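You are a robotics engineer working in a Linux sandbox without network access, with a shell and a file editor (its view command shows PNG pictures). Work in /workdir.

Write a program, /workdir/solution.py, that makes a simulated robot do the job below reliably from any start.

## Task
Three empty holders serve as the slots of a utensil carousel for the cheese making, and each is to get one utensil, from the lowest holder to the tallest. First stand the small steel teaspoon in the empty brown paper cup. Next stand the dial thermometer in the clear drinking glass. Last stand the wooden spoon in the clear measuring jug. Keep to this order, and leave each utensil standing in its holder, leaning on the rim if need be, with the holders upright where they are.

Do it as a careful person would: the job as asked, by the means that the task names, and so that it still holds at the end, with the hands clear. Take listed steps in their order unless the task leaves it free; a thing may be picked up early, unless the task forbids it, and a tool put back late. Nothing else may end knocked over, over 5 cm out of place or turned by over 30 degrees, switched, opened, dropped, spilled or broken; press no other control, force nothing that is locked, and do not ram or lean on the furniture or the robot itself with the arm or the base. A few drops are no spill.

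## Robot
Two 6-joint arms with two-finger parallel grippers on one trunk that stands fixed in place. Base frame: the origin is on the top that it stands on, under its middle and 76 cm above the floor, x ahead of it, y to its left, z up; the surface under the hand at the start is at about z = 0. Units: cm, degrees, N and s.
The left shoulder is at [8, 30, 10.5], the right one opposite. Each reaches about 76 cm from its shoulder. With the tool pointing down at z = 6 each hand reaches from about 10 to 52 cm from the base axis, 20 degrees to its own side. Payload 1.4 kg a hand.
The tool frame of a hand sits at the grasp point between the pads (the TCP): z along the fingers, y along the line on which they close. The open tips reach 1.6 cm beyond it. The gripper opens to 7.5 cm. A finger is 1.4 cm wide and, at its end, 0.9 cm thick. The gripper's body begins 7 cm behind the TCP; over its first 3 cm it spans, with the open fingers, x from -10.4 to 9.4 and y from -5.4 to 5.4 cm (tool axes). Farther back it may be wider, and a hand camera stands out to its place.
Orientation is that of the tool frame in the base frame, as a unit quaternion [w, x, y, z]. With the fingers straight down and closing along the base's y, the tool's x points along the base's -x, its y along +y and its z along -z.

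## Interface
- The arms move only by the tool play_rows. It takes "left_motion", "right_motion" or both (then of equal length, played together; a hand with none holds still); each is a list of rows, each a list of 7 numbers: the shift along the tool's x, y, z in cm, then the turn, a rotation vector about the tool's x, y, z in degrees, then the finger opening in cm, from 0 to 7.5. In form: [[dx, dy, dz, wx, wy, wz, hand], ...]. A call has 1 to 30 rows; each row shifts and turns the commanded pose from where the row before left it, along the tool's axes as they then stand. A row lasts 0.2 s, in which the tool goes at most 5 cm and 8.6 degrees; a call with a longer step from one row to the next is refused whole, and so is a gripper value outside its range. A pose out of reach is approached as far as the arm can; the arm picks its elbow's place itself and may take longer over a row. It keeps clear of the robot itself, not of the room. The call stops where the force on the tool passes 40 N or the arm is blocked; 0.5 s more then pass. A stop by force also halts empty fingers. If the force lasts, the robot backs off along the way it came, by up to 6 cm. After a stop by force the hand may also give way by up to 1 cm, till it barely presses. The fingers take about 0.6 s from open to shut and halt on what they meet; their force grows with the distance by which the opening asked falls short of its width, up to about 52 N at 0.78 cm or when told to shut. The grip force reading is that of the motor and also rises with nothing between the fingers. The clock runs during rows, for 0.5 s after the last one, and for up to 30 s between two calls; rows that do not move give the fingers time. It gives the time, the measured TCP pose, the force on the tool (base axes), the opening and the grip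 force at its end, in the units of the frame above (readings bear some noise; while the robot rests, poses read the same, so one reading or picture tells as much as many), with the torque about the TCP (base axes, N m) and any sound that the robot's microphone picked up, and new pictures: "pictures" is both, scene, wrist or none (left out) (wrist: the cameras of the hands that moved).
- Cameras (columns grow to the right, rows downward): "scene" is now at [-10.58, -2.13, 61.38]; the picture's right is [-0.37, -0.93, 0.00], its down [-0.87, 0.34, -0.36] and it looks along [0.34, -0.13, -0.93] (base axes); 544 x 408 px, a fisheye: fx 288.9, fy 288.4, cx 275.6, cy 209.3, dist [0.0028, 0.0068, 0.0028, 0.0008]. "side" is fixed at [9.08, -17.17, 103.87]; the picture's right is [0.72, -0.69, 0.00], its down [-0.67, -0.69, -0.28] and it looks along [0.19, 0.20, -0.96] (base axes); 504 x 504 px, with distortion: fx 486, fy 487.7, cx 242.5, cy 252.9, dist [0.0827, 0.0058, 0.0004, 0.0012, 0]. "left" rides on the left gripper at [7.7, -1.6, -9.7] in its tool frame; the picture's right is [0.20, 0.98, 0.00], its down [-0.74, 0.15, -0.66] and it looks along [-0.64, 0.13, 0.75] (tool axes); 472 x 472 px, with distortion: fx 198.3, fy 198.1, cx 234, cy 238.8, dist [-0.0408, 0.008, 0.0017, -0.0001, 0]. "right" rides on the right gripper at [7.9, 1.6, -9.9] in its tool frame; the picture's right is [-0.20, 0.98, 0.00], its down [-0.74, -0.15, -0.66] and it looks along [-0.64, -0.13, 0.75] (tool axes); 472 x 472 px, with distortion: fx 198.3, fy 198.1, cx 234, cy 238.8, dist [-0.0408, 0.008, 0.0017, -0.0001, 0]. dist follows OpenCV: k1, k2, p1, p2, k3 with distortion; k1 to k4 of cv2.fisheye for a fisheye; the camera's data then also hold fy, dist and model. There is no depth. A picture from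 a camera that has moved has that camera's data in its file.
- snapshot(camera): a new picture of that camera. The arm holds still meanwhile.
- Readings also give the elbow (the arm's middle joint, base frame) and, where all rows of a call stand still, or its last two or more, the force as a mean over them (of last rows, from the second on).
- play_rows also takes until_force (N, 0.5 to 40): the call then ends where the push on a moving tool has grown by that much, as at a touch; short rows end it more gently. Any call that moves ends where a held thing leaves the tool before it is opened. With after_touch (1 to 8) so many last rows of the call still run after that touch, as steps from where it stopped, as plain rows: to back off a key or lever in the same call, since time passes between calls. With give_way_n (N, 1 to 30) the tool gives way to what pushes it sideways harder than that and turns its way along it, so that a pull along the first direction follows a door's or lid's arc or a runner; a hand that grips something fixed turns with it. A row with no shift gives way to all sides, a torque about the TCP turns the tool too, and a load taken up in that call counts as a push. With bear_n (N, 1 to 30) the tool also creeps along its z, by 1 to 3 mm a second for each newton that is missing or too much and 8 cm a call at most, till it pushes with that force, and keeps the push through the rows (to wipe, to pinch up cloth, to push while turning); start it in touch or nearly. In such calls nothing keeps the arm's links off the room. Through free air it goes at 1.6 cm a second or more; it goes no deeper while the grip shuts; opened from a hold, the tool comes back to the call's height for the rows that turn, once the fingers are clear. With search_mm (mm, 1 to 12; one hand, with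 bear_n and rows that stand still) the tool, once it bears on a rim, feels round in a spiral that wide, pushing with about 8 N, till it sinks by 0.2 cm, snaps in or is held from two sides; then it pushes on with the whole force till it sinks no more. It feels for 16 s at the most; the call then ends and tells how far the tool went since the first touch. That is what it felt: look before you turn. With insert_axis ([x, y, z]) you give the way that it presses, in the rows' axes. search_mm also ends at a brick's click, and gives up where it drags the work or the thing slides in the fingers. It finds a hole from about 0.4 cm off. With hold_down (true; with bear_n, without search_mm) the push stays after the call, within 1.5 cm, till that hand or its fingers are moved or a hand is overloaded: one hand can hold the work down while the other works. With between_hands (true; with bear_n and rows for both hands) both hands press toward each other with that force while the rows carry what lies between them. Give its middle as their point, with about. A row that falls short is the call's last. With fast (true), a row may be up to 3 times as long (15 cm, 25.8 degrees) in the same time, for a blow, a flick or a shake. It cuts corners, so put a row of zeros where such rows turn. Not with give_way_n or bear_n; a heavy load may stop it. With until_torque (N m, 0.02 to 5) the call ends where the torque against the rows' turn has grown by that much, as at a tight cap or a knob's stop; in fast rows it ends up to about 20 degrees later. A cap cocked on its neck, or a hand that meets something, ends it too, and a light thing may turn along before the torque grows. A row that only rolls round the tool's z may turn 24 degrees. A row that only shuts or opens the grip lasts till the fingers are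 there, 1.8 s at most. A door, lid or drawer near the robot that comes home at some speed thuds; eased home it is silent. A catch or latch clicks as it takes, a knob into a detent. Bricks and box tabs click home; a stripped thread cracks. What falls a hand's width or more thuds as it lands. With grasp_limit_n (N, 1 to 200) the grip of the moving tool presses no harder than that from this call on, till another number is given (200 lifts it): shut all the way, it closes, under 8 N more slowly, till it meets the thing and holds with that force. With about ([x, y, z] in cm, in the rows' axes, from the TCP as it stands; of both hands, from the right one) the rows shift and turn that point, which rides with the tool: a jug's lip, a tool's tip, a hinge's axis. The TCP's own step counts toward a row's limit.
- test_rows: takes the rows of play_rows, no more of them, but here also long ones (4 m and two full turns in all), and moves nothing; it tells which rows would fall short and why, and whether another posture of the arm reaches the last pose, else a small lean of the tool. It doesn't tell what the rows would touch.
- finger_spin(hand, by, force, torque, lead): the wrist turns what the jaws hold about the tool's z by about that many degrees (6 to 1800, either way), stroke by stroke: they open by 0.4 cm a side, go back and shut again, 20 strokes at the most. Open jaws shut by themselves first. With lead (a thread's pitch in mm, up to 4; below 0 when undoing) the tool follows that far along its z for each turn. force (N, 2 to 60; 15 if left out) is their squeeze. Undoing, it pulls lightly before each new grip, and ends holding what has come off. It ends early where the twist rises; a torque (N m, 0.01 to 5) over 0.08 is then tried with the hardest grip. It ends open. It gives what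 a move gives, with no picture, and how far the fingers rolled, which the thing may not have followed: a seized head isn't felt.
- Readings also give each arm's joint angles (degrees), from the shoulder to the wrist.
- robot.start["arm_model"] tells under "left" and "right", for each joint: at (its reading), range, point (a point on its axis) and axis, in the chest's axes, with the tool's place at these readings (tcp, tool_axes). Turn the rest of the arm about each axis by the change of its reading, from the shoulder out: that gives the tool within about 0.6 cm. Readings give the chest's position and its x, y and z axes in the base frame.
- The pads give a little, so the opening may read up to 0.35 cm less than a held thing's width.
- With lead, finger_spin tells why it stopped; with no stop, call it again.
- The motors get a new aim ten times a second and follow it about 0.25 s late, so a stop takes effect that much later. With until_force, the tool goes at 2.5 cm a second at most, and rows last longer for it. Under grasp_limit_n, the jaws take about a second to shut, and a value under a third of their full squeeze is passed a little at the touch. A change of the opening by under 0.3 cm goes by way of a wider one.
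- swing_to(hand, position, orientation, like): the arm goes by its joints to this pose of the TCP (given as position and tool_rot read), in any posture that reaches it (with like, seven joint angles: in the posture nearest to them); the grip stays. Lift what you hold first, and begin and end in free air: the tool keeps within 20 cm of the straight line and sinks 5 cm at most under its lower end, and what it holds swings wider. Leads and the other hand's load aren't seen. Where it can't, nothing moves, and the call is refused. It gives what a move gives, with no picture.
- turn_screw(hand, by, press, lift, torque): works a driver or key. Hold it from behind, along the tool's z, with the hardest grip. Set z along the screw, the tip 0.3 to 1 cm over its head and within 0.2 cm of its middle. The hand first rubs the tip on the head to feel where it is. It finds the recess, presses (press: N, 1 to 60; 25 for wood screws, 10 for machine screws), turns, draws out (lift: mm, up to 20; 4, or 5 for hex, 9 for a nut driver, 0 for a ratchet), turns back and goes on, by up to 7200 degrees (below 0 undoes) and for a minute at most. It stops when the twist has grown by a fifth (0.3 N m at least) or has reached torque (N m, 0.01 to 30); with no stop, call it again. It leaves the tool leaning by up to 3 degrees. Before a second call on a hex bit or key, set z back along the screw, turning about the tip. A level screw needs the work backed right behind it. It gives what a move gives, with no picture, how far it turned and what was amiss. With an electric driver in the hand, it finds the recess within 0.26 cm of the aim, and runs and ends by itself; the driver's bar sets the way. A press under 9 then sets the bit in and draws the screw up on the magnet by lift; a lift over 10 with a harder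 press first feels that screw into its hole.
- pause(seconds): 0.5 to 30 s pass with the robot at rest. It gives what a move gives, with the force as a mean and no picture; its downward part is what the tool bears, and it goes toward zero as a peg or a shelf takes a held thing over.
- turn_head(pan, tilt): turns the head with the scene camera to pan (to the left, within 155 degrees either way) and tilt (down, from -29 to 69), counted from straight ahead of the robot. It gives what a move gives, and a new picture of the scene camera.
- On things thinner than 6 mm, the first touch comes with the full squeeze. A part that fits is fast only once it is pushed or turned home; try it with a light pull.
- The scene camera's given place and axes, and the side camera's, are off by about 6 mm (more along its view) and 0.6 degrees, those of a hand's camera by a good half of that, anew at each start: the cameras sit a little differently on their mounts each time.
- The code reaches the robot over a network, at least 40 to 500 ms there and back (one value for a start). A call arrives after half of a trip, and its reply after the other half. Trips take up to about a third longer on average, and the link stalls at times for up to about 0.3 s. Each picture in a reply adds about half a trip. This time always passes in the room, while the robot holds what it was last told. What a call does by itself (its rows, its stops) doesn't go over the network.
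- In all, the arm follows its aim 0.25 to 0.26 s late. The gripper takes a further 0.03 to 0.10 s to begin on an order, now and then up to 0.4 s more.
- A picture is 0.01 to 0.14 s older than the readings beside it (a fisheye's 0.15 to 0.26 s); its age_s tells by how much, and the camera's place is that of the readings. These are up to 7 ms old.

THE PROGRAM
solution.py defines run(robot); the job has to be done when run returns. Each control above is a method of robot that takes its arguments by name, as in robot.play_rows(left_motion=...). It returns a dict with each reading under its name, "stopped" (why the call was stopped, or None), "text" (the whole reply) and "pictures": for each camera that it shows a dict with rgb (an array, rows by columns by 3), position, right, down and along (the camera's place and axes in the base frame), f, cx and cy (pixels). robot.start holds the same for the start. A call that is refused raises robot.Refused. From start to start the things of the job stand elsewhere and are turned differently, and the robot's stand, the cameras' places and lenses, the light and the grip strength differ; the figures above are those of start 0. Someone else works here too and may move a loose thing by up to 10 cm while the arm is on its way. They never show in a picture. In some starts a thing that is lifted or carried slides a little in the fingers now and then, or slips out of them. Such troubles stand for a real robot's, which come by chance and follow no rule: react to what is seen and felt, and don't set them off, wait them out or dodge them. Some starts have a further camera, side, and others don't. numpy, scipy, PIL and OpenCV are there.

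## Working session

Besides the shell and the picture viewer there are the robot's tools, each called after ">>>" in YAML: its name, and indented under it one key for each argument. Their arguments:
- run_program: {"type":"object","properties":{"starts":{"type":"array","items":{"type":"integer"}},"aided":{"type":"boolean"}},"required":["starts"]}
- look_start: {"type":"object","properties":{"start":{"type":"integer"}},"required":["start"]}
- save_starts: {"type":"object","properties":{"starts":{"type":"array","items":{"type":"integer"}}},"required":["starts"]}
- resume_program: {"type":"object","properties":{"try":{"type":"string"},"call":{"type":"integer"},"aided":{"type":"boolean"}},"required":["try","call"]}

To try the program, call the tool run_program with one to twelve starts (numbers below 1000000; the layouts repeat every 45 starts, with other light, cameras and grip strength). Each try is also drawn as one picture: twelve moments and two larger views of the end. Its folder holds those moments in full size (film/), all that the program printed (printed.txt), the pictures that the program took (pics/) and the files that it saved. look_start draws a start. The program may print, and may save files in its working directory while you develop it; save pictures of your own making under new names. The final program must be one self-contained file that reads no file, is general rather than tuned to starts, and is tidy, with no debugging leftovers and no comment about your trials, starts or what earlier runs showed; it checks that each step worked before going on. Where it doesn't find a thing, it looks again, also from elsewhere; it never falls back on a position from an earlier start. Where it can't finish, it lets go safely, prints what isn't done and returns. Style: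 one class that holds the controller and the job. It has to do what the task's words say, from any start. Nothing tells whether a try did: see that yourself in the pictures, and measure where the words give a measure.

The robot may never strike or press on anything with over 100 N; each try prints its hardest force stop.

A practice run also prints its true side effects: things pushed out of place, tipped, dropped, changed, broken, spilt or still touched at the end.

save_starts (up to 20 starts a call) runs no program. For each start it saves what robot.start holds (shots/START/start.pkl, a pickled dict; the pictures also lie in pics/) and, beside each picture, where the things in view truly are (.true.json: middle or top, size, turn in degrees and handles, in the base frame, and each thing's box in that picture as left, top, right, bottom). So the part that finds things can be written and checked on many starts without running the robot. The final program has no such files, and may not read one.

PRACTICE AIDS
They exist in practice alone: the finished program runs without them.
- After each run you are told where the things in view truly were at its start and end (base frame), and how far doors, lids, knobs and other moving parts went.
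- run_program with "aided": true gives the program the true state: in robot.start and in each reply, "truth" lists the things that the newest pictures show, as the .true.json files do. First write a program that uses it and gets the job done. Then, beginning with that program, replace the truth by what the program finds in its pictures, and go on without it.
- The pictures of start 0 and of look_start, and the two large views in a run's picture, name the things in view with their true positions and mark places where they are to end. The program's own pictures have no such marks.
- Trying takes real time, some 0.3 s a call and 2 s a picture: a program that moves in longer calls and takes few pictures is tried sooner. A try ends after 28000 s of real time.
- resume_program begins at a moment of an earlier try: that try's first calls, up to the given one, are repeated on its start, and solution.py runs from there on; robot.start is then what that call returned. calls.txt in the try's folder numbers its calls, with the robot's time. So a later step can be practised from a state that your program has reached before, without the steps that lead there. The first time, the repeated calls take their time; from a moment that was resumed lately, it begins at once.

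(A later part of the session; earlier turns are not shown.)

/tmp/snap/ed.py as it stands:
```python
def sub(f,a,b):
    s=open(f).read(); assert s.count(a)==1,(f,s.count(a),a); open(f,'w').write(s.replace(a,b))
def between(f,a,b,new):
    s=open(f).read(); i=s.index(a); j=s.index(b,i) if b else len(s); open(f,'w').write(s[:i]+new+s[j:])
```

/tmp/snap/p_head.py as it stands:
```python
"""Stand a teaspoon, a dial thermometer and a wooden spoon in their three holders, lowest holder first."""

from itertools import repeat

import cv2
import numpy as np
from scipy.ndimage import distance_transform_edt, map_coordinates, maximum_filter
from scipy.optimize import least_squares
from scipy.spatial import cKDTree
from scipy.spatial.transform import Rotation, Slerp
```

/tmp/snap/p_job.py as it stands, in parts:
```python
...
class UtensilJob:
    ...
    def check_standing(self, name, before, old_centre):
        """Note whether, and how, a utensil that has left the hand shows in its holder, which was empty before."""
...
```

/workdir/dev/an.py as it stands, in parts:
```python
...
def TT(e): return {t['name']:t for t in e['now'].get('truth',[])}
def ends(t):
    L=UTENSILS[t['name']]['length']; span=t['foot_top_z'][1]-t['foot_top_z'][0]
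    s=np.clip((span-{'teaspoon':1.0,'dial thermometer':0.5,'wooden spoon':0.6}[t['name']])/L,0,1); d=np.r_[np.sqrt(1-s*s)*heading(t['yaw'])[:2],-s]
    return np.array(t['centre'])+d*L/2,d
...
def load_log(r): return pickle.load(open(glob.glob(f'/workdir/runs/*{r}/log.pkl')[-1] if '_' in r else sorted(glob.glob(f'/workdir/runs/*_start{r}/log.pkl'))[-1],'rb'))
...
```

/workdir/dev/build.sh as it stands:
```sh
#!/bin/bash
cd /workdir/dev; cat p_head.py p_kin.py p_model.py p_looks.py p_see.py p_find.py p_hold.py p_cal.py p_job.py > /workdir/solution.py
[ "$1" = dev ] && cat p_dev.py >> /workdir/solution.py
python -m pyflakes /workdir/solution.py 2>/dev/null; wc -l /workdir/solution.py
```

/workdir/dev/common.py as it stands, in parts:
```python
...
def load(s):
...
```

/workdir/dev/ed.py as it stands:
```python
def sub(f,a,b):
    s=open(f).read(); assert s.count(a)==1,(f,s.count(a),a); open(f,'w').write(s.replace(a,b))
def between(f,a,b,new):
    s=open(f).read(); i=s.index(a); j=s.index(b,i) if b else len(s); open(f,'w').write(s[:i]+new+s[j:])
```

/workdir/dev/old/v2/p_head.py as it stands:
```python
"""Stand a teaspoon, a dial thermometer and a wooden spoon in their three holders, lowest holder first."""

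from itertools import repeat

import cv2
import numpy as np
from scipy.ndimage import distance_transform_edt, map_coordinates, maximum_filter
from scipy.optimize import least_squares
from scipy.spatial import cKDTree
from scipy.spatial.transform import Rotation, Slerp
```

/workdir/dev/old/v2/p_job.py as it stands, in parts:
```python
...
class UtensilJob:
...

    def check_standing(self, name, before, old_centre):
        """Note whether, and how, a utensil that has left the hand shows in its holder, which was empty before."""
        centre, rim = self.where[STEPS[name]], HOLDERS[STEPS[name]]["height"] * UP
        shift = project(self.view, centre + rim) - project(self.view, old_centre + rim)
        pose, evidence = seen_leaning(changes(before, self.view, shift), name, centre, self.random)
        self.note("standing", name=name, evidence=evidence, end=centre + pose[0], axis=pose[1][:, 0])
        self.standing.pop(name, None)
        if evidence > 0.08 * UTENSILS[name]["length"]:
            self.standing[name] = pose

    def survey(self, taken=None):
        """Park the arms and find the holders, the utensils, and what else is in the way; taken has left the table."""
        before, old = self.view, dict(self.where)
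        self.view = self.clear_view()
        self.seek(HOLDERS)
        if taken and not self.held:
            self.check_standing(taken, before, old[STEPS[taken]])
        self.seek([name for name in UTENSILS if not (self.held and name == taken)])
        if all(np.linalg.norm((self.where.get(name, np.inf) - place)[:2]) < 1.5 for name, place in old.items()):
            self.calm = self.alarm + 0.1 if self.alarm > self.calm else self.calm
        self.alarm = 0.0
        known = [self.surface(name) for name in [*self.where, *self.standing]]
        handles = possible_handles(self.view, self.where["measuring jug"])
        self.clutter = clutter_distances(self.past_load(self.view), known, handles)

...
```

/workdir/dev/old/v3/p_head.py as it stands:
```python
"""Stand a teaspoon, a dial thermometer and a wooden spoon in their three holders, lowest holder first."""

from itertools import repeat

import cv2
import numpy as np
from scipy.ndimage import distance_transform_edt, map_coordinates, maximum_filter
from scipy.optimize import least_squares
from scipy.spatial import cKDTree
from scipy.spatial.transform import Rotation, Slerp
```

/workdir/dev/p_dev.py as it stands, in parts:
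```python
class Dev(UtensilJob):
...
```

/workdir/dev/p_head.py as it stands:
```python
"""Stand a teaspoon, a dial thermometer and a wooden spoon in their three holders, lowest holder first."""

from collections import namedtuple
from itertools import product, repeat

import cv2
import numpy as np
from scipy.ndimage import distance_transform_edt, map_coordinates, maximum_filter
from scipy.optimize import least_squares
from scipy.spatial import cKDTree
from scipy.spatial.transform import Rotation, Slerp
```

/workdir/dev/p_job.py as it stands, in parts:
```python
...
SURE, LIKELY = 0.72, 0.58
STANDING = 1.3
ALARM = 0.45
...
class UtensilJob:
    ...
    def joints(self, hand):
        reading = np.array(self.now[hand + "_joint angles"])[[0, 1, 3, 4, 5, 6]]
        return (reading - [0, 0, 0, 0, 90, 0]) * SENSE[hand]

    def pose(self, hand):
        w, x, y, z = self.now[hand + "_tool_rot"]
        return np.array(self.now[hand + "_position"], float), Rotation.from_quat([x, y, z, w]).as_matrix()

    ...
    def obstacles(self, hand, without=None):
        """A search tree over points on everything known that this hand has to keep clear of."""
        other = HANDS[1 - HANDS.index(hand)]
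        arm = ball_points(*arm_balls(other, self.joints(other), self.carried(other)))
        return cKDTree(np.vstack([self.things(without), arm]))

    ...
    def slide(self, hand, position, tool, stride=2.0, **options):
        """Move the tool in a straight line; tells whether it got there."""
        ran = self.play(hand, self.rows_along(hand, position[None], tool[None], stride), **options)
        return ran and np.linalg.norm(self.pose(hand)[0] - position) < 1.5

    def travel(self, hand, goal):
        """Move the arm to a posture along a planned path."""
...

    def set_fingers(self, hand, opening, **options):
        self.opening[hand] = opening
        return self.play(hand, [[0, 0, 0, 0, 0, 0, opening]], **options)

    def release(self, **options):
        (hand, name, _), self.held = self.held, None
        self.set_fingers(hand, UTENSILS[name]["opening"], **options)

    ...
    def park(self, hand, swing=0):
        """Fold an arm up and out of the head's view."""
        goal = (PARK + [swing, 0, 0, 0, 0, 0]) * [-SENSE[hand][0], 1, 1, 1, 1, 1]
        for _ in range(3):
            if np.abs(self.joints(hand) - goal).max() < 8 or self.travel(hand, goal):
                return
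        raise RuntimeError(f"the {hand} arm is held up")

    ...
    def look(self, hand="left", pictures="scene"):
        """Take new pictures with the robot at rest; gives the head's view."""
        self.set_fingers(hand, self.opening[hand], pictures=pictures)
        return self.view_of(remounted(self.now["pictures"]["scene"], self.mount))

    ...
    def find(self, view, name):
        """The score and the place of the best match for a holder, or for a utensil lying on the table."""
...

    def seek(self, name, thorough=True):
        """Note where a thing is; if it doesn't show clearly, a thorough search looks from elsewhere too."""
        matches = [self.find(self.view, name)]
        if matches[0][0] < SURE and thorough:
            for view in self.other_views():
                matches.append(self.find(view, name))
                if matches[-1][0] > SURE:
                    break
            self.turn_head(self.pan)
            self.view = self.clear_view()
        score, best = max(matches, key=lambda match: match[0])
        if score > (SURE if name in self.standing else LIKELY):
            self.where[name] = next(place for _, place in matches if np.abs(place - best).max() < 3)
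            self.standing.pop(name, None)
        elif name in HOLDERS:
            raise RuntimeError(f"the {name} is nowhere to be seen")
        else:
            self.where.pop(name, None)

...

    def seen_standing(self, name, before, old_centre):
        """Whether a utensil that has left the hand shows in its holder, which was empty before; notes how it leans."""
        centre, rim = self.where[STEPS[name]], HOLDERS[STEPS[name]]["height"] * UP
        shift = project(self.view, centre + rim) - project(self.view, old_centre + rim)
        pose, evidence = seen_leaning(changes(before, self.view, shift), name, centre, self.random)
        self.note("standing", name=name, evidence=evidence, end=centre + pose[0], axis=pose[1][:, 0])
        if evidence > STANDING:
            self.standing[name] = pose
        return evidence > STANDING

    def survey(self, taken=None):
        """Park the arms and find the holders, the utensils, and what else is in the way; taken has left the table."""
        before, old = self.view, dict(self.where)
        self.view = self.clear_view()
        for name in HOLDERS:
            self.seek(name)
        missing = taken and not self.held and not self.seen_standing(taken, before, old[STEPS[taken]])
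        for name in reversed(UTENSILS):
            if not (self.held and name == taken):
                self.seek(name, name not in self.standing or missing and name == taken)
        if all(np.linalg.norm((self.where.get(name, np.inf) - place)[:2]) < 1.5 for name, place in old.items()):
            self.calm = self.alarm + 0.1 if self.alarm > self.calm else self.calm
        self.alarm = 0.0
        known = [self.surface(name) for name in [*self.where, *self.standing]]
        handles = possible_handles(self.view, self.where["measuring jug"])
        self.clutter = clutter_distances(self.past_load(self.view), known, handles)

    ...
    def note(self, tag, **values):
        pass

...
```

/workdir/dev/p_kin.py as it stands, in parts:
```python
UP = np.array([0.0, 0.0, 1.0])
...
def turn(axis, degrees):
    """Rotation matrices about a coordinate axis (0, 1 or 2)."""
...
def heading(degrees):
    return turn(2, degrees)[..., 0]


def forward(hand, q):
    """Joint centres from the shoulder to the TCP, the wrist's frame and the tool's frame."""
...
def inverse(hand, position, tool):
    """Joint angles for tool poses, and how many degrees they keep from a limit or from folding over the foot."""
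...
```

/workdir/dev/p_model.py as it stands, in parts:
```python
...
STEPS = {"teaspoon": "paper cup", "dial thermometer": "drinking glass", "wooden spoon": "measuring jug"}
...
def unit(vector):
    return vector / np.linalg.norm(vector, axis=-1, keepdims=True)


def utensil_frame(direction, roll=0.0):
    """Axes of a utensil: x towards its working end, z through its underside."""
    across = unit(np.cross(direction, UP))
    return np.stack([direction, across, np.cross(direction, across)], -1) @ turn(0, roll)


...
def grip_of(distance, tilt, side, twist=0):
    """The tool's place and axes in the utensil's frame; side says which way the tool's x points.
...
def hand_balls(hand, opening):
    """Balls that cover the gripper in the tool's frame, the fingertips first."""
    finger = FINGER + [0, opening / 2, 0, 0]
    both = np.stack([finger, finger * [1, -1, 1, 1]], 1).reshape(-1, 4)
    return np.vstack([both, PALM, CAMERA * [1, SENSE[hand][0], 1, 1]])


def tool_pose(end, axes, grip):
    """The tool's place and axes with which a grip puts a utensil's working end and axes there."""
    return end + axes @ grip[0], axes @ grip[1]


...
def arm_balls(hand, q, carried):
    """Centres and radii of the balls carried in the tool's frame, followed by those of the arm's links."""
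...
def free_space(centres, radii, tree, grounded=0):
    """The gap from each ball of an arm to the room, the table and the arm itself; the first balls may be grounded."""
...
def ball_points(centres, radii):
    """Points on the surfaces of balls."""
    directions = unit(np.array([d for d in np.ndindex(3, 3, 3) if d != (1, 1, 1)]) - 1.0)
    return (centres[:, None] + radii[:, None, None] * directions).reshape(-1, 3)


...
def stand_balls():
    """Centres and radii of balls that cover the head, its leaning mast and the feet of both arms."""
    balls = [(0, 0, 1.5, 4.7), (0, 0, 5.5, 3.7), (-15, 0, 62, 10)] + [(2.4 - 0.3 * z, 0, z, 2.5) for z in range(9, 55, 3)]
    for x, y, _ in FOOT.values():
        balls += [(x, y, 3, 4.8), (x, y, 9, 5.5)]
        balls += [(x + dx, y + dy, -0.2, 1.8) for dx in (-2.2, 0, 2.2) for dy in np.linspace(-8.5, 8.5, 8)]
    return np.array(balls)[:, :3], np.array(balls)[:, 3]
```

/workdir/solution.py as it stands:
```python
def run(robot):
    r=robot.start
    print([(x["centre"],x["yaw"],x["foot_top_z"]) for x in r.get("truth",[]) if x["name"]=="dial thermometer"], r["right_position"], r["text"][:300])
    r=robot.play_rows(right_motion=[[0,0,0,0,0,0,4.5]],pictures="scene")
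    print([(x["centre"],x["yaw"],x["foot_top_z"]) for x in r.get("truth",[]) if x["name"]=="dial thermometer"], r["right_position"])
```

```bash
cd /workdir/dev; python - <<'E'
from ed import *
sub('p_job.py','''    def seek(self, name, thorough=True):
        """Note where a thing is; if it doesn't show clearly, a thorough search looks from elsewhere too."""''','''    def seek(self, name):
        """Note where a thing is, looking from elsewhere if it neither shows clearly nor stands in a holder."""''')
sub('p_job.py','if matches[0][0] < SURE and thorough:','if matches[0][0] < SURE and name not in self.standing:')
sub('p_job.py','''    def seen_standing(self, name, before, old_centre):
        """Whether a utensil that has left the hand shows in its holder, which was empty before; notes how it leans."""''','''    def check_standing(self, name, before, old_centre):
        """Note whether, and how, a utensil that has left the hand shows in its holder, which was empty before."""''')
sub('p_job.py','''        if evidence > STANDING:
            self.standing[name] = pose
        return evidence > STANDING
''','''        self.standing.pop(name, None)
        if evidence > STANDING:
            self.standing[name] = pose
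''')
sub('p_job.py','''        missing = taken and not self.held and not self.seen_standing(taken, before, old[STEPS[taken]])
''','''        if taken and not self.held:
            self.check_standing(taken, before, old[STEPS[taken]])
''')
sub('p_job.py','self.seek(name, name not in self.standing or missing and name == taken)','self.seek(name)')
sub('p_job.py','STANDING = 1.3','STANDING = 1.0')
sub('p_dev.py','''    def release(self''','''    def set_fingers(self, hand, opening, **options):
        ok = super().set_fingers(hand, opening, **options)
        if "pictures" not in options: self.note("fingers", hand=hand, opening=opening)
        return ok

    def release(self''')
E
cat > x6.py <<'E'


def run(robot):
    job = Dev(robot); hand = "right"; name = "dial thermometer"; job.opening[hand] = 0.0; rng = np.random.default_rng(SEED)
    def T(n): return [t for t in job.now["truth"] if t["name"] == n][0]
    def rod():
        t = T(name); s = np.clip((t["foot_top_z"][1] - t["foot_top_z"][0] - 0.5) / 24.5, 0, 1); d = np.r_[np.sqrt(1 - s * s) * heading(t["yaw"])[:2], -s]
        return np.array(t["centre"]) + d * 12.25, d
    def rel():
        tip, d = rod(); c = np.array([*T("drinking glass")["centre"][:2], 0]); u = unit(d * [1, 1, 0]); rim = tip - d * (11.2 - tip[2]) / -d[2]
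        return "%.0f° a%.1f z%.1f r%.1f" % (np.degrees(np.arccos(-d[2])), (tip - c) @ u, tip[2], (rim - c) @ u)
    job.look(hand); tip, d = rod(); p, R = job.pose(hand); A = utensil_frame(d)
    grip = ((p - tip) @ A, A.T @ R); az = T(name)["yaw"]
    for trial, (lean, a, z) in enumerate(CASES):
        c = np.array([*T("drinking glass")["centre"][:2], 0])
        for k in range(2):
            tip, d = rod(); p, R = job.pose(hand); A = utensil_frame(d); g = ((p - tip) @ A, A.T @ R)
            want = utensil_frame(unit(np.tan(np.radians(lean)) * heading(az) - UP))
            job.slide(hand, *tool_pose(c + a * heading(az) + z * UP, want, g), 0.6)
        before = rel(); job.set_fingers(hand, 1.8); one = rel(); job.set_fingers(hand, 4.5); two = rel()
        print(before, "->", one, "" if one == two else two)
        if rod()[0][2] > 7 or abs(T(name)["centre"][2] - 11.5) > 1.8:
            print("OUT"); return
        tip, d = rod(); job.slide(hand, *tool_pose(tip, utensil_frame(d), grip), 0.6)
        job.set_fingers(hand, 0.0, grasp_limit_n=SQUEEZE)
E
./build.sh dev; cat x6.py >> /workdir/solution.py; cat >> /workdir/solution.py <<'E'
SEED=0; SQUEEZE=200
CASES=[(31,1.8,1.7)]*5+[(28,1.2,1.7)]*4+[(25,0.5,1.7)]*4+[(28,1.2,2.8)]*4+[(22,0,2.5)]*3+[(15,0,2.5)]*3
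E
```

```text
1329 /workdir/solution.py
```

>>> resume_program:
  try: "024_start123"
  call: 56
  aided: true

```text
start 123: the program ran to its end; ended at 287 s after 95 calls; force stops 0; side effects: none; picture: runs/029_start123/film.png
truly, at the start (base frame, cm): teaspoon middle [26.2, -28.9, 0.7], turned -78.0 degrees; paper cup middle [37.0, -23.0, 4.0], turned -90.0 degrees; dial thermometer middle [38.5, -5.4, 0.6], turned -90.0 degrees; drinking glass middle [52.0, -5.8, 5.6], turned 139.0 degrees; wooden spoon middle [20.6, 11.6, 0.8], turned 97.0 degrees; measuring jug middle [43.8, 16.8, 7.3], turned 175.0 degrees; paper cup of salt middle [38.1, -39.7, 4.0], turned 10.0 degrees; ricotta basket middle [52.0, 33.5, 3.6], turned -90.0 degrees; dough scraper middle [51.1, -28.2, 0.9], turned -93.0 degrees; dough scraper middle [52.7, -32.4, 0.6], turned 90.0 degrees; ladle middle [31.5, 57.0, 4.4], turned -88.0 degrees; ricotta basket middle [65.0, 34.0, 3.6], turned -73.0 degrees; hob plus button middle [45.6, -57.7, 3.8], slid to -0.0 (shut 0.0, open 0.2); steel dish middle [32.7, -56.5, 1.6], turned -90.0 degrees; hob minus button middle [49.6, -57.7, 3.8], slid to -0.0 (shut 0.0, open 0.2); colander middle [57.0, 55.0, 6.3], turned -70.0 degrees
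truly, at the end (base frame, cm): teaspoon middle [38.2, -22.0, 5.7], turned -139.0 degrees; paper cup middle [37.0, -23.0, 4.0], turned -90.0 degrees; dial thermometer middle [55.4, 4.2, 3.6], turned -139.0 degrees; drinking glass middle [52.3, -6.2, 5.6], turned 140.0 degrees; wooden spoon middle [20.6, 11.6, 0.8], turned 97.0 degrees; measuring jug middle [43.8, 16.8, 7.3], turned 175.0 degrees; wooden board middle [76.0, 3.0, 1.5], turned -90.0 degrees; dough scraper middle [51.1, -28.2, 0.9], turned -93.0 degrees; dough scraper middle [52.7, -32.4, 0.6], turned 90.0 degrees; ricotta basket middle [52.0, 33.5, 3.6], turned -90.0 degrees; ricotta basket middle [65.0, 34.0, 3.6], turned -73.0 degrees; paper cup of salt middle [38.1, -39.7, 4.0], turned 10.0 degrees; dial middle [98.0, 4.0, 4.8], turned to 0.0 degrees (shut 0.0, open 355.0)
truly, parts that move: hob plus button slides from 0 (shut) to 2 (open) mm: -0 at the start, -0 to -0 on the way, -0 at the end; hob minus button slides from 0 (shut) to 2 (open) mm: -0 at the start, -0 to -0 on the way, -0 at the end; dial turns from 0 (shut) to 355 (open) degrees: 0 at the start, 0 to 0 on the way, 0 at the end
31° a1.8 z1.6 r-4.0 -> 36° a3.3 z1.2 r-3.9 
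31° a2.1 z1.4 r-3.8 -> 40° a3.5 z2.6 r-3.8 
31° a2.0 z1.4 r-4.0 -> 35° a3.1 z1.1 r-3.9 
31° a2.0 z1.5 r-3.9 -> 38° a3.2 z2.1 r-3.8 
32° a1.9 z1.5 r-4.1 -> 34° a3.0 z1.0 r-3.9 
28° a1.2 z1.8 r-3.7 -> 33° a2.7 z0.9 r-3.9 
28° a1.2 z2.0 r-3.7 -> 31° a2.6 z0.8 r-3.8 
29° a1.3 z1.8 r-3.8 -> 29° a2.1 z0.5 r-3.8 
28° a1.2 z1.6 r-3.9 -> 28° a1.8 z0.4 r-4.0 
25° a0.5 z1.9 r-3.8 -> 26° a1.3 z0.1 r-4.1 
25° a0.5 z1.9 r-3.8 -> 24° a1.1 z-0.1 r-4.0 
25° a0.5 z1.7 r-3.9 -> 24° a1.0 z-0.1 r-4.2 
25° a0.4 z1.5 r-4.1 -> 24° a0.8 z-0.2 r-4.2 
29° a1.4 z2.5 r-3.4 -> 26° a1.2 z0.0 r-4.3 
28° a1.2 z3.1 r-3.1 -> 33° a2.5 z0.7 r-4.4 
29° a1.4 z2.8 r-3.2 -> 60° a-0.8 z2.9 r-15.5 88° a3.1 z3.2 r-275.1
OUT
```

```bash
cd /workdir/dev; python an.py 024_start130 20 228 | cut -c1-260; python - <<'E'
from an import *
L=load_log('024_start130')
for i,e in enumerate(L):
    if e['tag'] in('gripped','release','choose'):
        t=TT(e).get('teaspoon'); 
        h=e.get('hand') or (e['held'] or ['left'])[0]
        print(i,e['tag'][:4],int(e['now']['clock']),h[0],t and (t['centre'],t['yaw']),e['now'][h+'_grip_width'] if e['tag']!='choose' else '', '%.1f'%-e['held'][2][0][0] if e['held'] else '',end=' | ' if e['tag']!='release' else '\n')
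    if e['now']['clock']>780: break
E
```

```text
10 24 clear_ pap 1.16(0.1) dri 1.11(0.2) mea 1.00(0.2) woo 1.08(0.3) dia 1.20(0.1) tea 1.20(0.2) | c0.1 (0.0 0.0 0.1)
18 33 come_d sh0.10,0.03,0.07,0.01 s0.0/0
21 37 come_d sh0.04,0.08,0.14,0.01 lu 1.05 a-1.2 l0.4 y2 s0.2/0
25 40 come_d sh0.04,0.27,0.05,0.02 lu 1.02 a-0.9 l0.0 y0 s0.1/0 s0.2/1 T!2.2/1
31 46 pick_u sh0.02 GRIP l teas w0.6 d[-0.4  0.1  0.6] s!0.6/1 s0.2/0
38 62 clear_ pap 1.16(0.1) dri 1.12(0.2) mea 0.99(0.2) STAND -0.0 az-6/70.0 z[-0.4, 1.9] woo 1.06(0.3) dia 1.22(0.0) tea 0.86(0.1) | c0.1 (0.0 0.0 0.1)
47 72 come_d sh0.05,0.07,0.08,0.00 s0.1/0
50 76 come_d sh0.06,0.05,0.16,0.02 lu 0.95 a-1.3 l0.3 y4 s0.1/1
54 79 come_d sh0.07,0.31,0.05,0.08 lu 0.93 a-0.9 l-0.0 y0 s0.1/0 s0.1/0 T!2.3/0
60 85 pick_u sh0.08 GRIP l teas w0.62 d[-0.2  0.2  0.6] s0.5/0 s!1.1/2
68 100 clear_ pap 1.17(0.1) dri 1.10(0.2) mea 1.00(0.1) STAND -0.0 az-6/70.0 z[-0.3, 1.9] woo 1.05(0.3) dia 1.21(0.1) tea 0.86(0.3) | c2.2 (0.0 0.0 2.2)
77 110 come_d sh0.04,0.00,0.10,0.00 s0.3/0
80 113 come_d sh0.04,0.02,0.07,0.01 lu 0.93 a-1.3 l0.6 y1 s0.1/0
84 117 come_d sh0.08,0.09,0.04,0.02 lu 0.96 a-1.1 l0.2 y1 s0.1/0 s0.9/1 T!3.4/1 s0.2/0
91 129 clear_ pap 1.17(0.1) dri 1.11(0.2) mea 1.00(0.2) woo 1.03(0.3) dia 1.21(0.1) tea 0.85(0.2) | c6.5 (3.1 0.0 7.0)
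99 139 come_d sh0.01,0.06,0.05,0.01 s0.2/1
102 143 come_d sh0.16,0.03,0.05,0.07 lu 0.90 a-1.2 l-0.3 y2 s0.1/0
106 147 come_d sh0.06,0.03,0.04,0.02 lu 0.87 a-0.7 l-0.2 y0 s0.1/0 s0.1/0 T!1.8/0
112 153 pick_u sh0.01 GRIP r teas w0.57 d[-0.5  0.1  0.3] s0.1/0 s0.0/0
121 164 come_d w0.57 tiperr [-0.6 -0.3  2.7] sh0.04,0.08,0.04 s0.1/0
126 167 come_d w0.57 tiperr [-0.1  0.2  0.6] sh0.11,0.12,0.04 s0.1/0
131 170 come_d w0.57 tiperr [-0.1  0.1  0.5] sh0.05,0.06,0.04 s0.1/0 T!1.8/0 s0.2/1
139 183 clear_ pap 1.16(0.1) dri 1.11(0.2) mea 0.99(0.2) STAND -0.0 az-4/85.0 z[-0.3, 1.9] woo 1.10(0.2) dia 1.22(0.0) tea 0.93(0.2) | c3.8 (0.6 0.0 4.6)
148 196 come_d sh0.02,0.02,0.03,-0.01 s0.3/1
151 199 come_d sh0.04,0.03,0.02,0.00 lu 0.95 a-0.7 l-0.0 y0 s0.1/0
155 203 come_d sh0.04,0.05,0.02,0.01 lu 0.71 a-0.9 l0.1 y3 s0.1/0 s0.2/0 T!1.5/0
161 209 pick_u sh0.08 GRIP r teas w0.83 d[ 0.1  0.  -0.1] s0.4/0 s0.1/0
170 225 clear_ pap 1.16(0.1) dri 1.10(0.2) mea 0.99(0.2) STAND -0.0 az-10/74.0 z[-0.3, 1.9] woo 1.06(0.4) dia 1.25(0.1) tea 0.87(0.2) | c3.9 (0.6 0.0 4.5)
17 choo 24 l ([15.8, -7.2, 0.7], 72.0)   | 33 grip 50 l ([15.5, -7.1, 0.7], 70.0) 0.6  | 34 rele 53 l ([16.4, -8.1, 0.7], 70.0) 0.0 9.3
46 choo 61 l ([16.4, -8.1, 0.7], 70.0)   | 62 grip 89 l ([16.3, -8.1, 0.7], 71.0) 0.62  | 65 rele 93 l ([13.5, -14.4, 0.8], 70.0) 0.0 9.3
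76 choo 99 l ([13.5, -14.4, 0.8], 70.0)   | 98 choo 129 l ([13.5, -14.4, 0.8], 70.0)   | 114 grip 158 r ([13.0, -14.2, 0.8], 72.0) 0.57  | 137 rele 174 r ([19.6, -10.1, 0.8], 85.0) 0.57 7.3
147 choo 182 l ([19.6, -10.1, 0.8], 85.0)   | 163 grip 213 r ([19.7, -10.1, 0.8], 87.0) 0.83  | 168 rele 219 r ([20.8, -13.3, 0.8], 74.0) 0.0 11.9
178 choo 225 l ([20.8, -13.3, 0.8], 74.0)   | 194 grip 256 r ([20.3, -13.2, 0.8], 76.0) 0.85  | 217 rele 271 r ([20.1, -9.8, 0.8], 85.0) 0.84 11.6
227 choo 280 l ([20.1, -9.8, 0.8], 85.0)   | 243 grip 310 r ([20.2, -9.8, 0.8], 85.0) 0.82  | 266 rele 328 r ([20.1, -9.8, 0.8], 26.0) 0.8 11.9
276 choo 336 l ([20.1, -9.7, 0.8], 26.0)   | 298 choo 369 l ([20.1, -9.7, 0.8], 26.0)   | 314 grip 401 r ([20.0, -9.6, 0.8], 28.0) 0.59  | 337 rele 418 r ([19.8, -9.4, 0.8], 85.0) 0.59 7.3
347 choo 427 l ([19.8, -9.4, 0.8], 85.0)   | 363 grip 457 r ([18.9, -9.4, 0.8], 85.0) 0.52  | 386 rele 472 r ([19.7, -9.8, 0.8], 82.0) 0.53 7.3
396 choo 481 l ([19.5, -9.7, 0.8], 83.0)   | 412 grip 513 r ([18.7, -9.6, 0.8], 82.0) 0.54  | 435 rele 528 r ([19.8, -9.8, 0.8], 83.0) 0.54 7.3
445 choo 537 l ([19.5, -9.7, 0.8], 81.0)   | 461 grip 568 r ([18.6, -9.7, 0.7], 83.0) 0.52  | 484 rele 584 r ([19.6, -10.0, 0.7], 83.0) 0.52 7.3
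494 choo 592 l ([19.4, -9.9, 0.8], 82.0)   | 510 grip 623 r ([18.7, -9.8, 0.8], 83.0) 0.56  | 519 rele 632 r ([19.5, -11.1, 0.8], 82.0) 0.0 7.3
531 choo 640 l ([19.5, -11.1, 0.8], 82.0)   | 547 grip 671 r ([18.6, -11.0, 0.6], 89.0) 0.49  | 570 rele 687 r ([19.4, -9.9, 1.1], 94.0) 0.27 7.3
580 choo 695 l ([19.0, -9.2, 0.7], 92.0)   | 596 grip 727 r ([18.3, -9.2, 0.7], 90.0) 0.54  | 599 rele 731 r ([19.5, -13.2, 0.7], 92.0) 0.03 7.3
610 choo 737 l ([19.5, -13.2, 0.7], 92.0)   | 626 grip 767 r ([18.7, -13.1, 0.7], 89.0) 0.57  | 629 rele 771 r ([24.6, -14.7, 0.8], 96.0) 0.0 7.3
640 choo 777 l ([24.6, -14.7, 0.8], 96.0)   | 
```

```bash
cd /workdir/dev; python - <<'E'
from an import *
for f in sorted(glob.glob('/workdir/runs/02[1-4]*/log.pkl')):
    L=pickle.load(open(f,'rb')); o=''
    for i,e in enumerate(L):
        if e['tag']=='gripped': g=e; o+=' '+e['name'][0]
        if e['tag']=='release' and e['w']<0.1:
            h=e['held'][0]; o+='[X w%.2f g%.0f<-%.2f,%.0f z%.0f]'%(e['w'],e['g'],g['now'][h+'_grip_width'],g['now'][h+'_grip_force'],e['now'][h+'_position'][2])
    if 'X' in o: print(f[-20:-8],o)
E
python an.py 024_start130 335 370 | cut -c1-200
```

```text
024_start130  t[X w0.00 g26<-0.60,19 z5] t[X w0.00 g29<-0.62,18 z18] t t[X w0.00 g42<-0.83,34 z19] t t t t t t t[X w0.00 g43<-0.56,19 z11] t t[X w0.03 g39<-0.54,18 z16] t[X w0.00 g42<-0.57,19 z18] t t[X w0.00 g37<-0.53,18 z5] t t

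268 336 clear_ pap 1.16(0.1) dri 1.10(0.2) mea 0.99(0.2) STAND -0.0 az-10/26.0 z[-0.3, 1.9] woo 1.09(0.2) dia 1.24(0.0) tea 0.81(0.5) | c2.5 (0.0 0.0 2.5)
277 347 come_d sh0.01,0.00,0.18,0.03 s0.2/0
280 351 come_d sh0.01,0.05,0.15,0.01 lu 0.94 a-0.9 l-0.0 y3 s0.1/0
284 354 come_d sh0.17,0.04,0.04,-0.00 lu 0.92 a-0.9 l0.2 y-1 s0.1/0 s0.3/1 T!2.8/0 s0.3/1
291 370 clear_ pap 1.17(0.1) dri 1.09(0.2) mea 0.99(0.2) woo 1.05(0.3) dia 1.23(0.1) tea 0.80(0.5) | c4.2 (1.0 0.0 5.6)
```

```bash
cd /workdir/dev; python - <<'E'
from an import *
for f in sorted(glob.glob('/workdir/runs/02[1-4]*/log.pkl')):
    L=pickle.load(open(f,'rb')); o=''; seq=[]
    for i,e in enumerate(L):
        if e['tag']=='gripped':
            h=e['hand']; seq=[]
            for x in L[i:i+40]:
                w,g=x['now'][h+'_grip_width'],x['now'][h+'_grip_force']; s=(w,round(g),round(x['now'][h+'_position'][2]))
                if x['tag'] in('inside','choose') or w>2: break
                if not seq or s!=seq[-1]: seq.append(s)
            if x['tag']!='inside' and any(s[0]<0.1 or s[1]<5 for s in seq) or (w>2 and x['now'][h+'_position'][2]>2.5): print(f[-20:-8],e['name'][:4],h[0],seq[-4:], x['now']['stopped'])
E
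grep -h -i "leaves\|left the\|slip" /workdir/runs/02*/printed.txt | cut -c1-200 | sort | uniq -c | sort -rn | head -5
```

```text
021_start106 teas l [(0.79, 54, 6), (0.79, 53, 6), (0.79, 53, 3), (0.79, 52, 2)] None
021_start106 dial l [(0.24, 53, 11), (0.24, 53, 6), (0.24, 53, 3), (0.24, 53, 2)] None
021_start107 teas r [(0.53, 50, 2), (0.0, 34, 5), (0.0, 34, 50)] None
021_start108 teas r [(0.56, 56, 11), (0.56, 56, 6), (0.55, 56, 3), (0.55, 56, 2)] None
021_start108 teas l [(0.62, 56, 2), (0.01, 41, 5), (0.01, 41, 6), (0.01, 41, 50)] None
021_start108 dial l [(0.23, 56, 2), (0.0, 43, 5), (0.0, 44, 50)] None
021_start108 dial l [(0.2, 55, 2), (0.0, 30, 5), (0.0, 43, 6), (0.0, 43, 49)] None
021_start110 teas l [(0.97, 0, 2), (0.64, 52, 5), (0.0, 40, 11), (0.0, 40, 49)] None
021_start111 dial l [(0.22, 54, 19), (0.22, 54, 12), (0.22, 54, 6), (0.22, 54, 3)] None
022_start100 teas l [(0.17, 54, 2), (0.17, 55, 5), (0.2, 0, 19)] None
022_start110 teas l [(0.51, 52, 2), (0.14, 52, 5)] None
022_start110 teas l [(0.49, 52, 2), (0.46, 52, 5), (0.46, 52, 18)] None
022_start115 teas r [(0.49, 59, 11), (0.49, 58, 11), (0.49, 59, 6), (0.49, 59, 2)] None
022_start115 teas r [(0.68, 59, 11), (0.68, 59, 6), (0.68, 59, 3), (0.67, 59, 2)] None
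022_start116 dial l [(0.24, 51, 1), (0.45, 0, 5)] None
022_start116 wood l [(1.0, 51, 6), (1.0, 52, 6), (1.0, 51, 3), (1.0, 51, 1)] None
022_start116 wood l [(1.0, 51, 2), (1.0, 51, 5)] None
022_start116 wood l [(1.01, 51, 2), (1.01, 51, 5)] None
022_start116 wood l [(1.0, 52, 6), (1.0, 51, 6), (1.0, 51, 3), (0.99, 51, 2)] None
022_start118 teas r [(0.63, 49, 11), (0.63, 50, 11), (0.63, 50, 6), (0.63, 50, 3)] None
022_start119 teas l [(0.15, 56, 11), (0.15, 56, 6), (0.15, 56, 3), (0.15, 56, 2)] None
022_start120 teas l [(0.12, 54, 11), (0.12, 54, 6), (0.12, 54, 3), (0.12, 54, 2)] None
023_start101 teas l [(0.54, 8, 11), (0.54, 8, 6), (0.5, 6, 3), (0.51, 7, 2)] None
023_start101 teas l [(0.56, 16, 11), (0.56, 15, 6), (0.56, 16, 3), (0.58, 16, 2)] None
023_start101 teas l [(0.21, 25, 6), (0.21, 24, 6), (0.21, 25, 3), (0.21, 25, 2)] None
023_start112 teas l [(0.14, 34, 11), (0.14, 34, 6), (0.14, 35, 3), (0.14, 35, 2)] None
023_start112 teas l [(0.51, 17, 6), (0.51, 16, 6), (0.51, 17, 3), (0.51, 17, 2)] None
023_start112 teas l [(0.51, 24, 11), (0.51, 24, 6), (0.51, 24, 3), (0.51, 25, 2)] None
023_start112 teas l [(0.53, 12, 11), (0.53, 12, 6), (0.53, 12, 3), (0.53, 12, 2)] None
023_start112 teas l [(0.52, 15, 11), (0.52, 15, 6), (0.52, 15, 3), (0.52, 15, 2)] None
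023_start112 teas l [(0.5, 22, 19), (0.5, 22, 11), (0.5, 22, 6), (0.5, 22, 2)] None
024_start117 dial l [(0.22, 52, 11), (0.22, 52, 6), (0.22, 52, 3), (0.22, 52, 2)] None
024_start122 dial l [(0.24, 58, 6), (0.24, 59, 6), (0.24, 59, 3), (0.24, 59, 2)] None
024_start124 dial r [(0.0, 44, 3)] None
024_start124 dial l [(0.21, 57, 11), (0.21, 57, 6), (0.21, 57, 3), (0.21, 57, 2)] None
024_start130 teas l [(0.6, 19, 2), (0.0, 26, 5)] None
024_start130 teas l [(0.62, 18, 2), (0.62, 18, 5), (0.0, 29, 18)] None
024_start130 teas r [(0.57, 18, 11), (0.57, 19, 6), (0.57, 19, 3), (0.57, 18, 2)] None
024_start130 teas r [(0.83, 34, 2), (0.8, 34, 5), (0.8, 34, 19), (0.0, 42, 19)] None
024_start130 teas r [(0.84, 12, 6), (0.84, 13, 6), (0.84, 12, 3), (0.84, 12, 2)] None
024_start130 teas r [(0.8, 31, 6), (0.8, 30, 6), (0.8, 30, 3), (0.8, 30, 2)] None
024_start130 teas r [(0.59, 19, 11), (0.59, 19, 6), (0.59, 18, 3), (0.59, 18, 2)] None
024_start130 teas r [(0.53, 20, 6), (0.53, 19, 6), (0.53, 19, 3), (0.53, 19, 2)] None
024_start130 teas r [(0.54, 20, 11), (0.54, 19, 6), (0.54, 19, 3), (0.54, 19, 2)] None
024_start130 teas r [(0.52, 20, 6), (0.52, 19, 6), (0.52, 19, 3), (0.52, 19, 2)] None
024_start130 teas r [(0.56, 18, 18), (0.56, 18, 19), (0.56, 19, 19), (0.0, 43, 11)] None
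024_start130 teas r [(0.23, 14, 6), (0.23, 13, 6), (0.23, 13, 3), (0.27, 15, 2)] None
024_start130 teas r [(0.54, 18, 2), (0.54, 18, 5), (0.03, 39, 16)] None
024_start130 teas r [(0.57, 19, 2), (0.57, 19, 6), (0.0, 42, 18)] None
024_start130 teas r [(0.54, 17, 11), (0.54, 17, 6), (0.54, 17, 3), (0.54, 17, 2)] None
024_start130 teas r [(0.53, 18, 2), (0.0, 37, 5)] None
024_start130 teas r [(0.55, 18, 11), (0.55, 18, 6), (0.55, 18, 3), (0.55, 18, 2)] None
024_start130 teas r [(0.54, 17, 6), (0.54, 16, 6), (0.54, 17, 3), (0.54, 16, 2)] None
      1 STOP 68.4 stopped in row 1 (right hand): the held thing left the tool; the commanded pose is now the measured one None 0.0
      1 STOP 276.5 stopped in row 3 (left hand): the held thing left the tool; the commanded pose is now the measured one None 0.0
      1 STOP 231.7 stopped in row 1 (left hand): the held thing left the tool; the commanded pose is now the measured one None 0.0
      1 STOP 159.8 stopped in row 6 (left hand): the held thing left the tool; the commanded pose is now the measured one teaspoon 0.0
      1 STOP 127.6 stopped in row 2 (left hand): the held thing left the tool; the commanded pose is now the measured one None 0.01
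```

```bash
cd /workdir/dev; cat > d3.py <<'E'
from an import *
L=load_log('024_start130'); ims=[];w=[]
for i in (25,84,284):
    e=L[i]; h=e['hand']; ims.append(e['pictures']['scene']['rgb'][:,36:508]); w.append(e['pictures'][h]['rgb'][100:])
    x=next(x for x in L[i:] if x['tag']=='slide' and x['force']); p,R=pose(x['now'],h); t=TT(x)['teaspoon']; tip,d=ends(t); A=utensil_frame(unit(d*[1,1,0]))
    c,r=arm_balls(h,joints(x['now'],h),hand_balls(h,3.4)); g=cKDTree(ball_points(*stand_balls())).query(c)[0]-r
    print(h,p,'in spoon frame',(p-tip)@A,'tool z',R[:,2]@A,'x',R[:,0]@A,joints(x['now'],h),'gap',g[:-2].min().round(1),g[:-2].argmin(),[y['now'][h+'_contact_force'] for y in L[i:i+7] if y['tag']=='slide'],x['now']['stopped'][:90])
cv2.imwrite('/tmp/v9.png',np.vstack([np.hstack(ims),np.hstack(w)])[...,::-1])
E
python d3.py
```

```text
left [14.6 -9.3  2.3] in spoon frame [-9.3 -0.5 -1.8] tool z [-0.  0.  1.] x [ 1. -0.  0.] [-80.3  40.4  73.   66.2  -0.   25.4] gap 6.5 15 [[-0.4, 4.7, 0.1], [-0.5, 1.0, 1.1], [-0.4, 0.5, 0.4]] stopped in row 4 (left hand): the force on the tool changed by as much as was asked; the cTraceback (most recent call last):
  File "/workdir/dev/d3.py", line 7, in <module>
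    print(h,p,'in spoon frame',(p-tip)@A,'tool z',R[:,2]@A,'x',R[:,0]@A,joints(x['now'],h),'gap',g[:-2].min().round(1),g[:-2].argmin(),[y['now'][h+'_contact_force'] for y in L[i:i+7] if y['tag']=='slide'],x['now']['stopped'][:90])
                                                                                                                                                                                                             ~~~~~~~~~~~~~~~~~~~^^^^^
TypeError: 'NoneType' object is not subscriptable
```

View /tmp/v9.png

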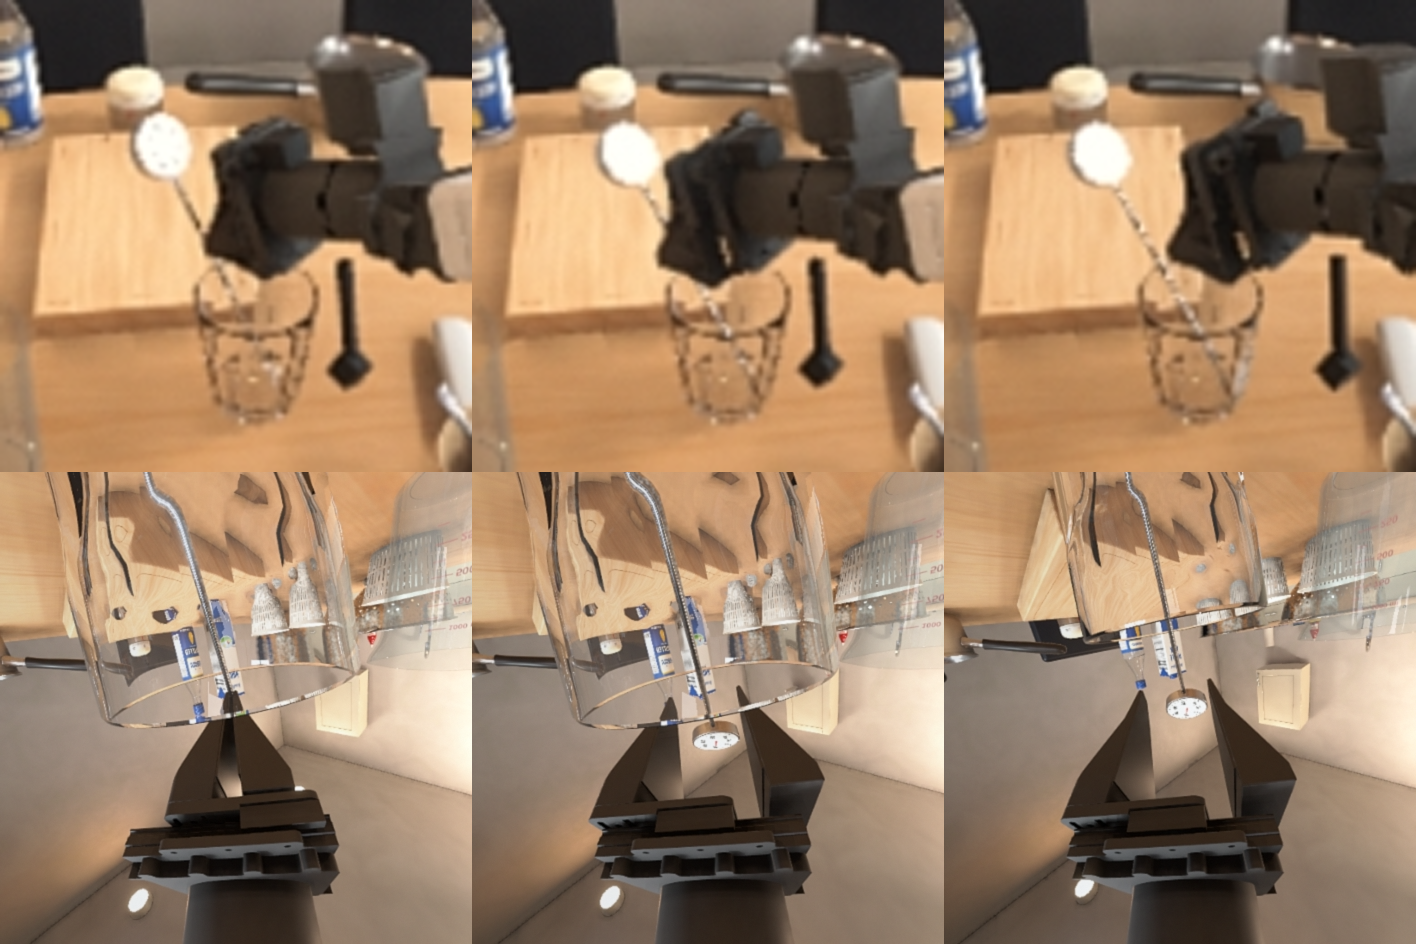

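```bash
cd /workdir/dev; sed -i "s/x\['now'\]\['stopped'\]\[:90\]/str(x['now']['stopped'])[:60],x['miss']/; s/^cv2.imwrite.*/cv2.imwrite('\/tmp\/v9.png',cv2.resize(np.vstack([np.hstack(ims),np.hstack(w)]),None,fx=.8,fy=.8)[...,::-1])/" d3.py; python d3.py
```

```text
left [14.6 -9.3  2.3] in spoon frame [-9.3 -0.5 -1.8] tool z [-0.  0.  1.] x [ 1. -0.  0.] [-80.3  40.4  73.   66.2  -0.   25.4] gap 6.5 15 [[-0.4, 4.7, 0.1], [-0.5, 1.0, 1.1], [-0.4, 0.5, 0.4]] stopped in row 4 (left hand): the force on the tool changed  [ 0.  -0.1  2.2]
left [ 12.3 -15.9   3.6] in spoon frame [-8.8 -0.7 -3.4] tool z [-0.2  0.   1. ] x [ 1.  -0.1  0.2] [-82.5  44.6  61.9  62.4   4.6  20.4] gap 2.1 15 [[0.4, -2.8, 1.4], [0.9, 0.1, 1.1], [-0.2, -0.1, 0.4], [-0.5, 3.6, -3.2]] None [0.  0.1 3.4]
left [ 15.7 -12.    3. ] in spoon frame [-12.    0.1  -2.8] tool z [ 0.2 -0.   1. ] x [ 1.  -0.1 -0.2] [-85.6  47.1  62.4  74.8  -9.   61.8] gap 3.8 17 [[-0.5, 5.1, -1.4], [0.3, 0.2, 1.0], [0.5, 0.7, 1.4], [0.4, -3.6, 2.6]] None [-0.1  0.1  2.8]
```

```bash
cd /workdir/dev; cat > x7.py <<'E'


def run(robot):
    import pickle
    job = Dev(robot); rng = np.random.default_rng(0); out = []
    job.park("left"); job.park("right"); hand = "left"
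    home = np.array([24., 5, 22]), grip_of(0, 0, 1)[1] @ np.eye(3)
    tool0 = utensil_frame(heading(120))
    job.travel(hand, inverse(hand, home[0], tool0)[0]); job.set_fingers(hand, 3.4)
    tree = job.obstacles(hand); carried = hand_balls(hand, 3.4); p0, R0 = job.pose(hand)
    while len(out) < 260:
        p = np.array([rng.uniform(4, 24), rng.uniform(-24, 48), 1.5]); R = utensil_frame(heading(rng.uniform(0, 360))) @ turn(1, rng.choice([-24, -12, 0, 12, 24]))
        qs, m = inverse(hand, p + np.array([0, 12.])[:, None] * UP, np.array([R, R]))
        if m.min() < 4: continue
        g = free_space(*arm_balls(hand, qs, carried), tree, 12)
        if not (0 < g[0, 12:].min() < 7) or g[1].min() < 1: continue
        path = np.linspace(job.joints(hand), qs[1], 12); c, _, tools = forward(hand, path[1:])
        P = np.vstack([p0, c[-1], p + np.array([8, 4, 2, 0.])[:, None] * UP]); Rs = Rotation.from_matrix(np.vstack([R0[None], tools, [R] * 4]))
        rows = np.c_[Rs[:-1].inv().apply(np.diff(P, axis=0)), (Rs[:-1].inv() * Rs[1:]).as_rotvec(degrees=True), np.full(len(P) - 1, 3.4)]
        r = robot.test_rows(left_motion=rows.tolist())
        out.append((p, R, qs[0], g[0], r["text"]))
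    pickle.dump((out, job.now), open("log.pkl", "wb"))
E
./build.sh dev; cat x7.py >> /workdir/solution.py
```

```text
1329 /workdir/solution.py
```

>>> run_program:
  starts: [130]
  aided: true

```text
start 130: the program ran to its end; ended at 36 s after 264 calls; force stops 0; side effects: none; picture: runs/030_start130/film.png
truly, at the start (base frame, cm): teaspoon middle [15.8, -7.2, 0.7], turned 72.0 degrees; paper cup middle [37.0, -3.0, 4.0], turned -90.0 degrees; dial thermometer middle [24.6, 31.0, 0.6], turned 137.0 degrees; drinking glass middle [50.8, 11.2, 5.6], turned 28.0 degrees; wooden spoon middle [17.6, 16.3, 0.8], turned -177.0 degrees; measuring jug middle [49.5, 31.1, 7.3], turned -171.0 degrees; hob plus button middle [45.6, -37.7, 3.8], slid to -0.0 (shut 0.0, open 0.2); paper cup of salt middle [38.1, -19.7, 4.0], turned 10.0 degrees; steel dish middle [32.7, -36.5, 1.6], turned -90.0 degrees; hob minus button middle [49.6, -37.7, 3.8], slid to -0.0 (shut 0.0, open 0.2); skimmer middle [33.8, -49.6, 2.0], turned -86.0 degrees; dough scraper middle [52.7, -12.4, 0.6], turned 90.0 degrees; hob power button middle [64.0, -37.7, 3.8], slid to -0.0 (shut 0.0, open 0.2); ricotta basket middle [52.0, 53.5, 3.6], turned -90.0 degrees; dough scraper middle [51.1, -8.2, 0.9], turned -93.0 degrees; induction hob middle [54.8, -55.5, 3.0], turned -90.0 degrees
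truly, at the end (base frame, cm): teaspoon middle [15.8, -7.2, 0.7], turned 72.0 degrees; paper cup middle [37.0, -3.0, 4.0], turned -90.0 degrees; dial thermometer middle [24.6, 31.0, 0.6], turned 137.0 degrees; drinking glass middle [50.8, 11.2, 5.6], turned 28.0 degrees; wooden spoon middle [17.6, 16.3, 0.8], turned -177.0 degrees; measuring jug middle [49.5, 31.1, 7.3], turned -171.0 degrees; dough scraper middle [51.1, -8.2, 0.9], turned -93.0 degrees; paper cup of salt middle [38.1, -19.7, 4.0], turned 10.0 degrees; dough scraper middle [52.7, -12.4, 0.6], turned 90.0 degrees
truly, parts that move: hob plus button slides from 0 (shut) to 2 (open) mm: -0 at the start, -0 to -0 on the way, -0 at the end; hob minus button slides from 0 (shut) to 2 (open) mm: -0 at the start, -0 to -0 on the way, -0 at the end; hob power button slides from 0 (shut) to 2 (open) mm: -0 at the start, -0 to -0 on the way, -0 at the end
```

```bash
cd /workdir/dev; python - <<'E'
from an import *
import re,collections
O,now=pickle.load(open('/workdir/runs/030_start130/log.pkl','rb'))
C=collections.Counter(re.sub(r'[\d.]+','#',o[4][:o[4].find('clock') if 'clock' in o[4] else 260])[:260] for o in O)
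for k,v in C.most_common(5): print(v,k)
print([o[4][:500] for o in O if 'short' in o[4]][:1])
E
```

```text
227 every row is in reach
4 left hand would fall short: row #, #, # (row #: the arm would meet the robot's body; short by # cm and # degrees; no clear posture reaches the last pose from here; it does with the tool turned by [-#, -#, -#] degrees about the base axes)
3 left hand would fall short: row # (row #: the arm would meet the robot's body; short by # cm and # degrees; no clear posture reaches the last pose from here; it does with the tool turned by [-#, #, #] degrees about the base axes)
3 left hand would fall short: row # (row #: the arm would meet the robot's body; short by # cm and # degrees; no clear posture reaches the last pose from here; it does with the tool turned by [-#, -#, #] degrees about the base axes)
3 left hand would fall short: row #, # (row #: the arm would meet the robot's body; short by # cm and # degrees; no clear posture reaches the last pose from here; it does with the tool turned by [#, #, -#] degrees about the base axes)
["left hand would fall short: row 13, 14, 15 (row 13: the arm would meet the robot's body; short by 3.3 cm and 0.0 degrees; no clear posture reaches the last pose from here; it does with the tool turned by [-9.0, 12.0, 0.0] degrees about the base axes)"]
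```

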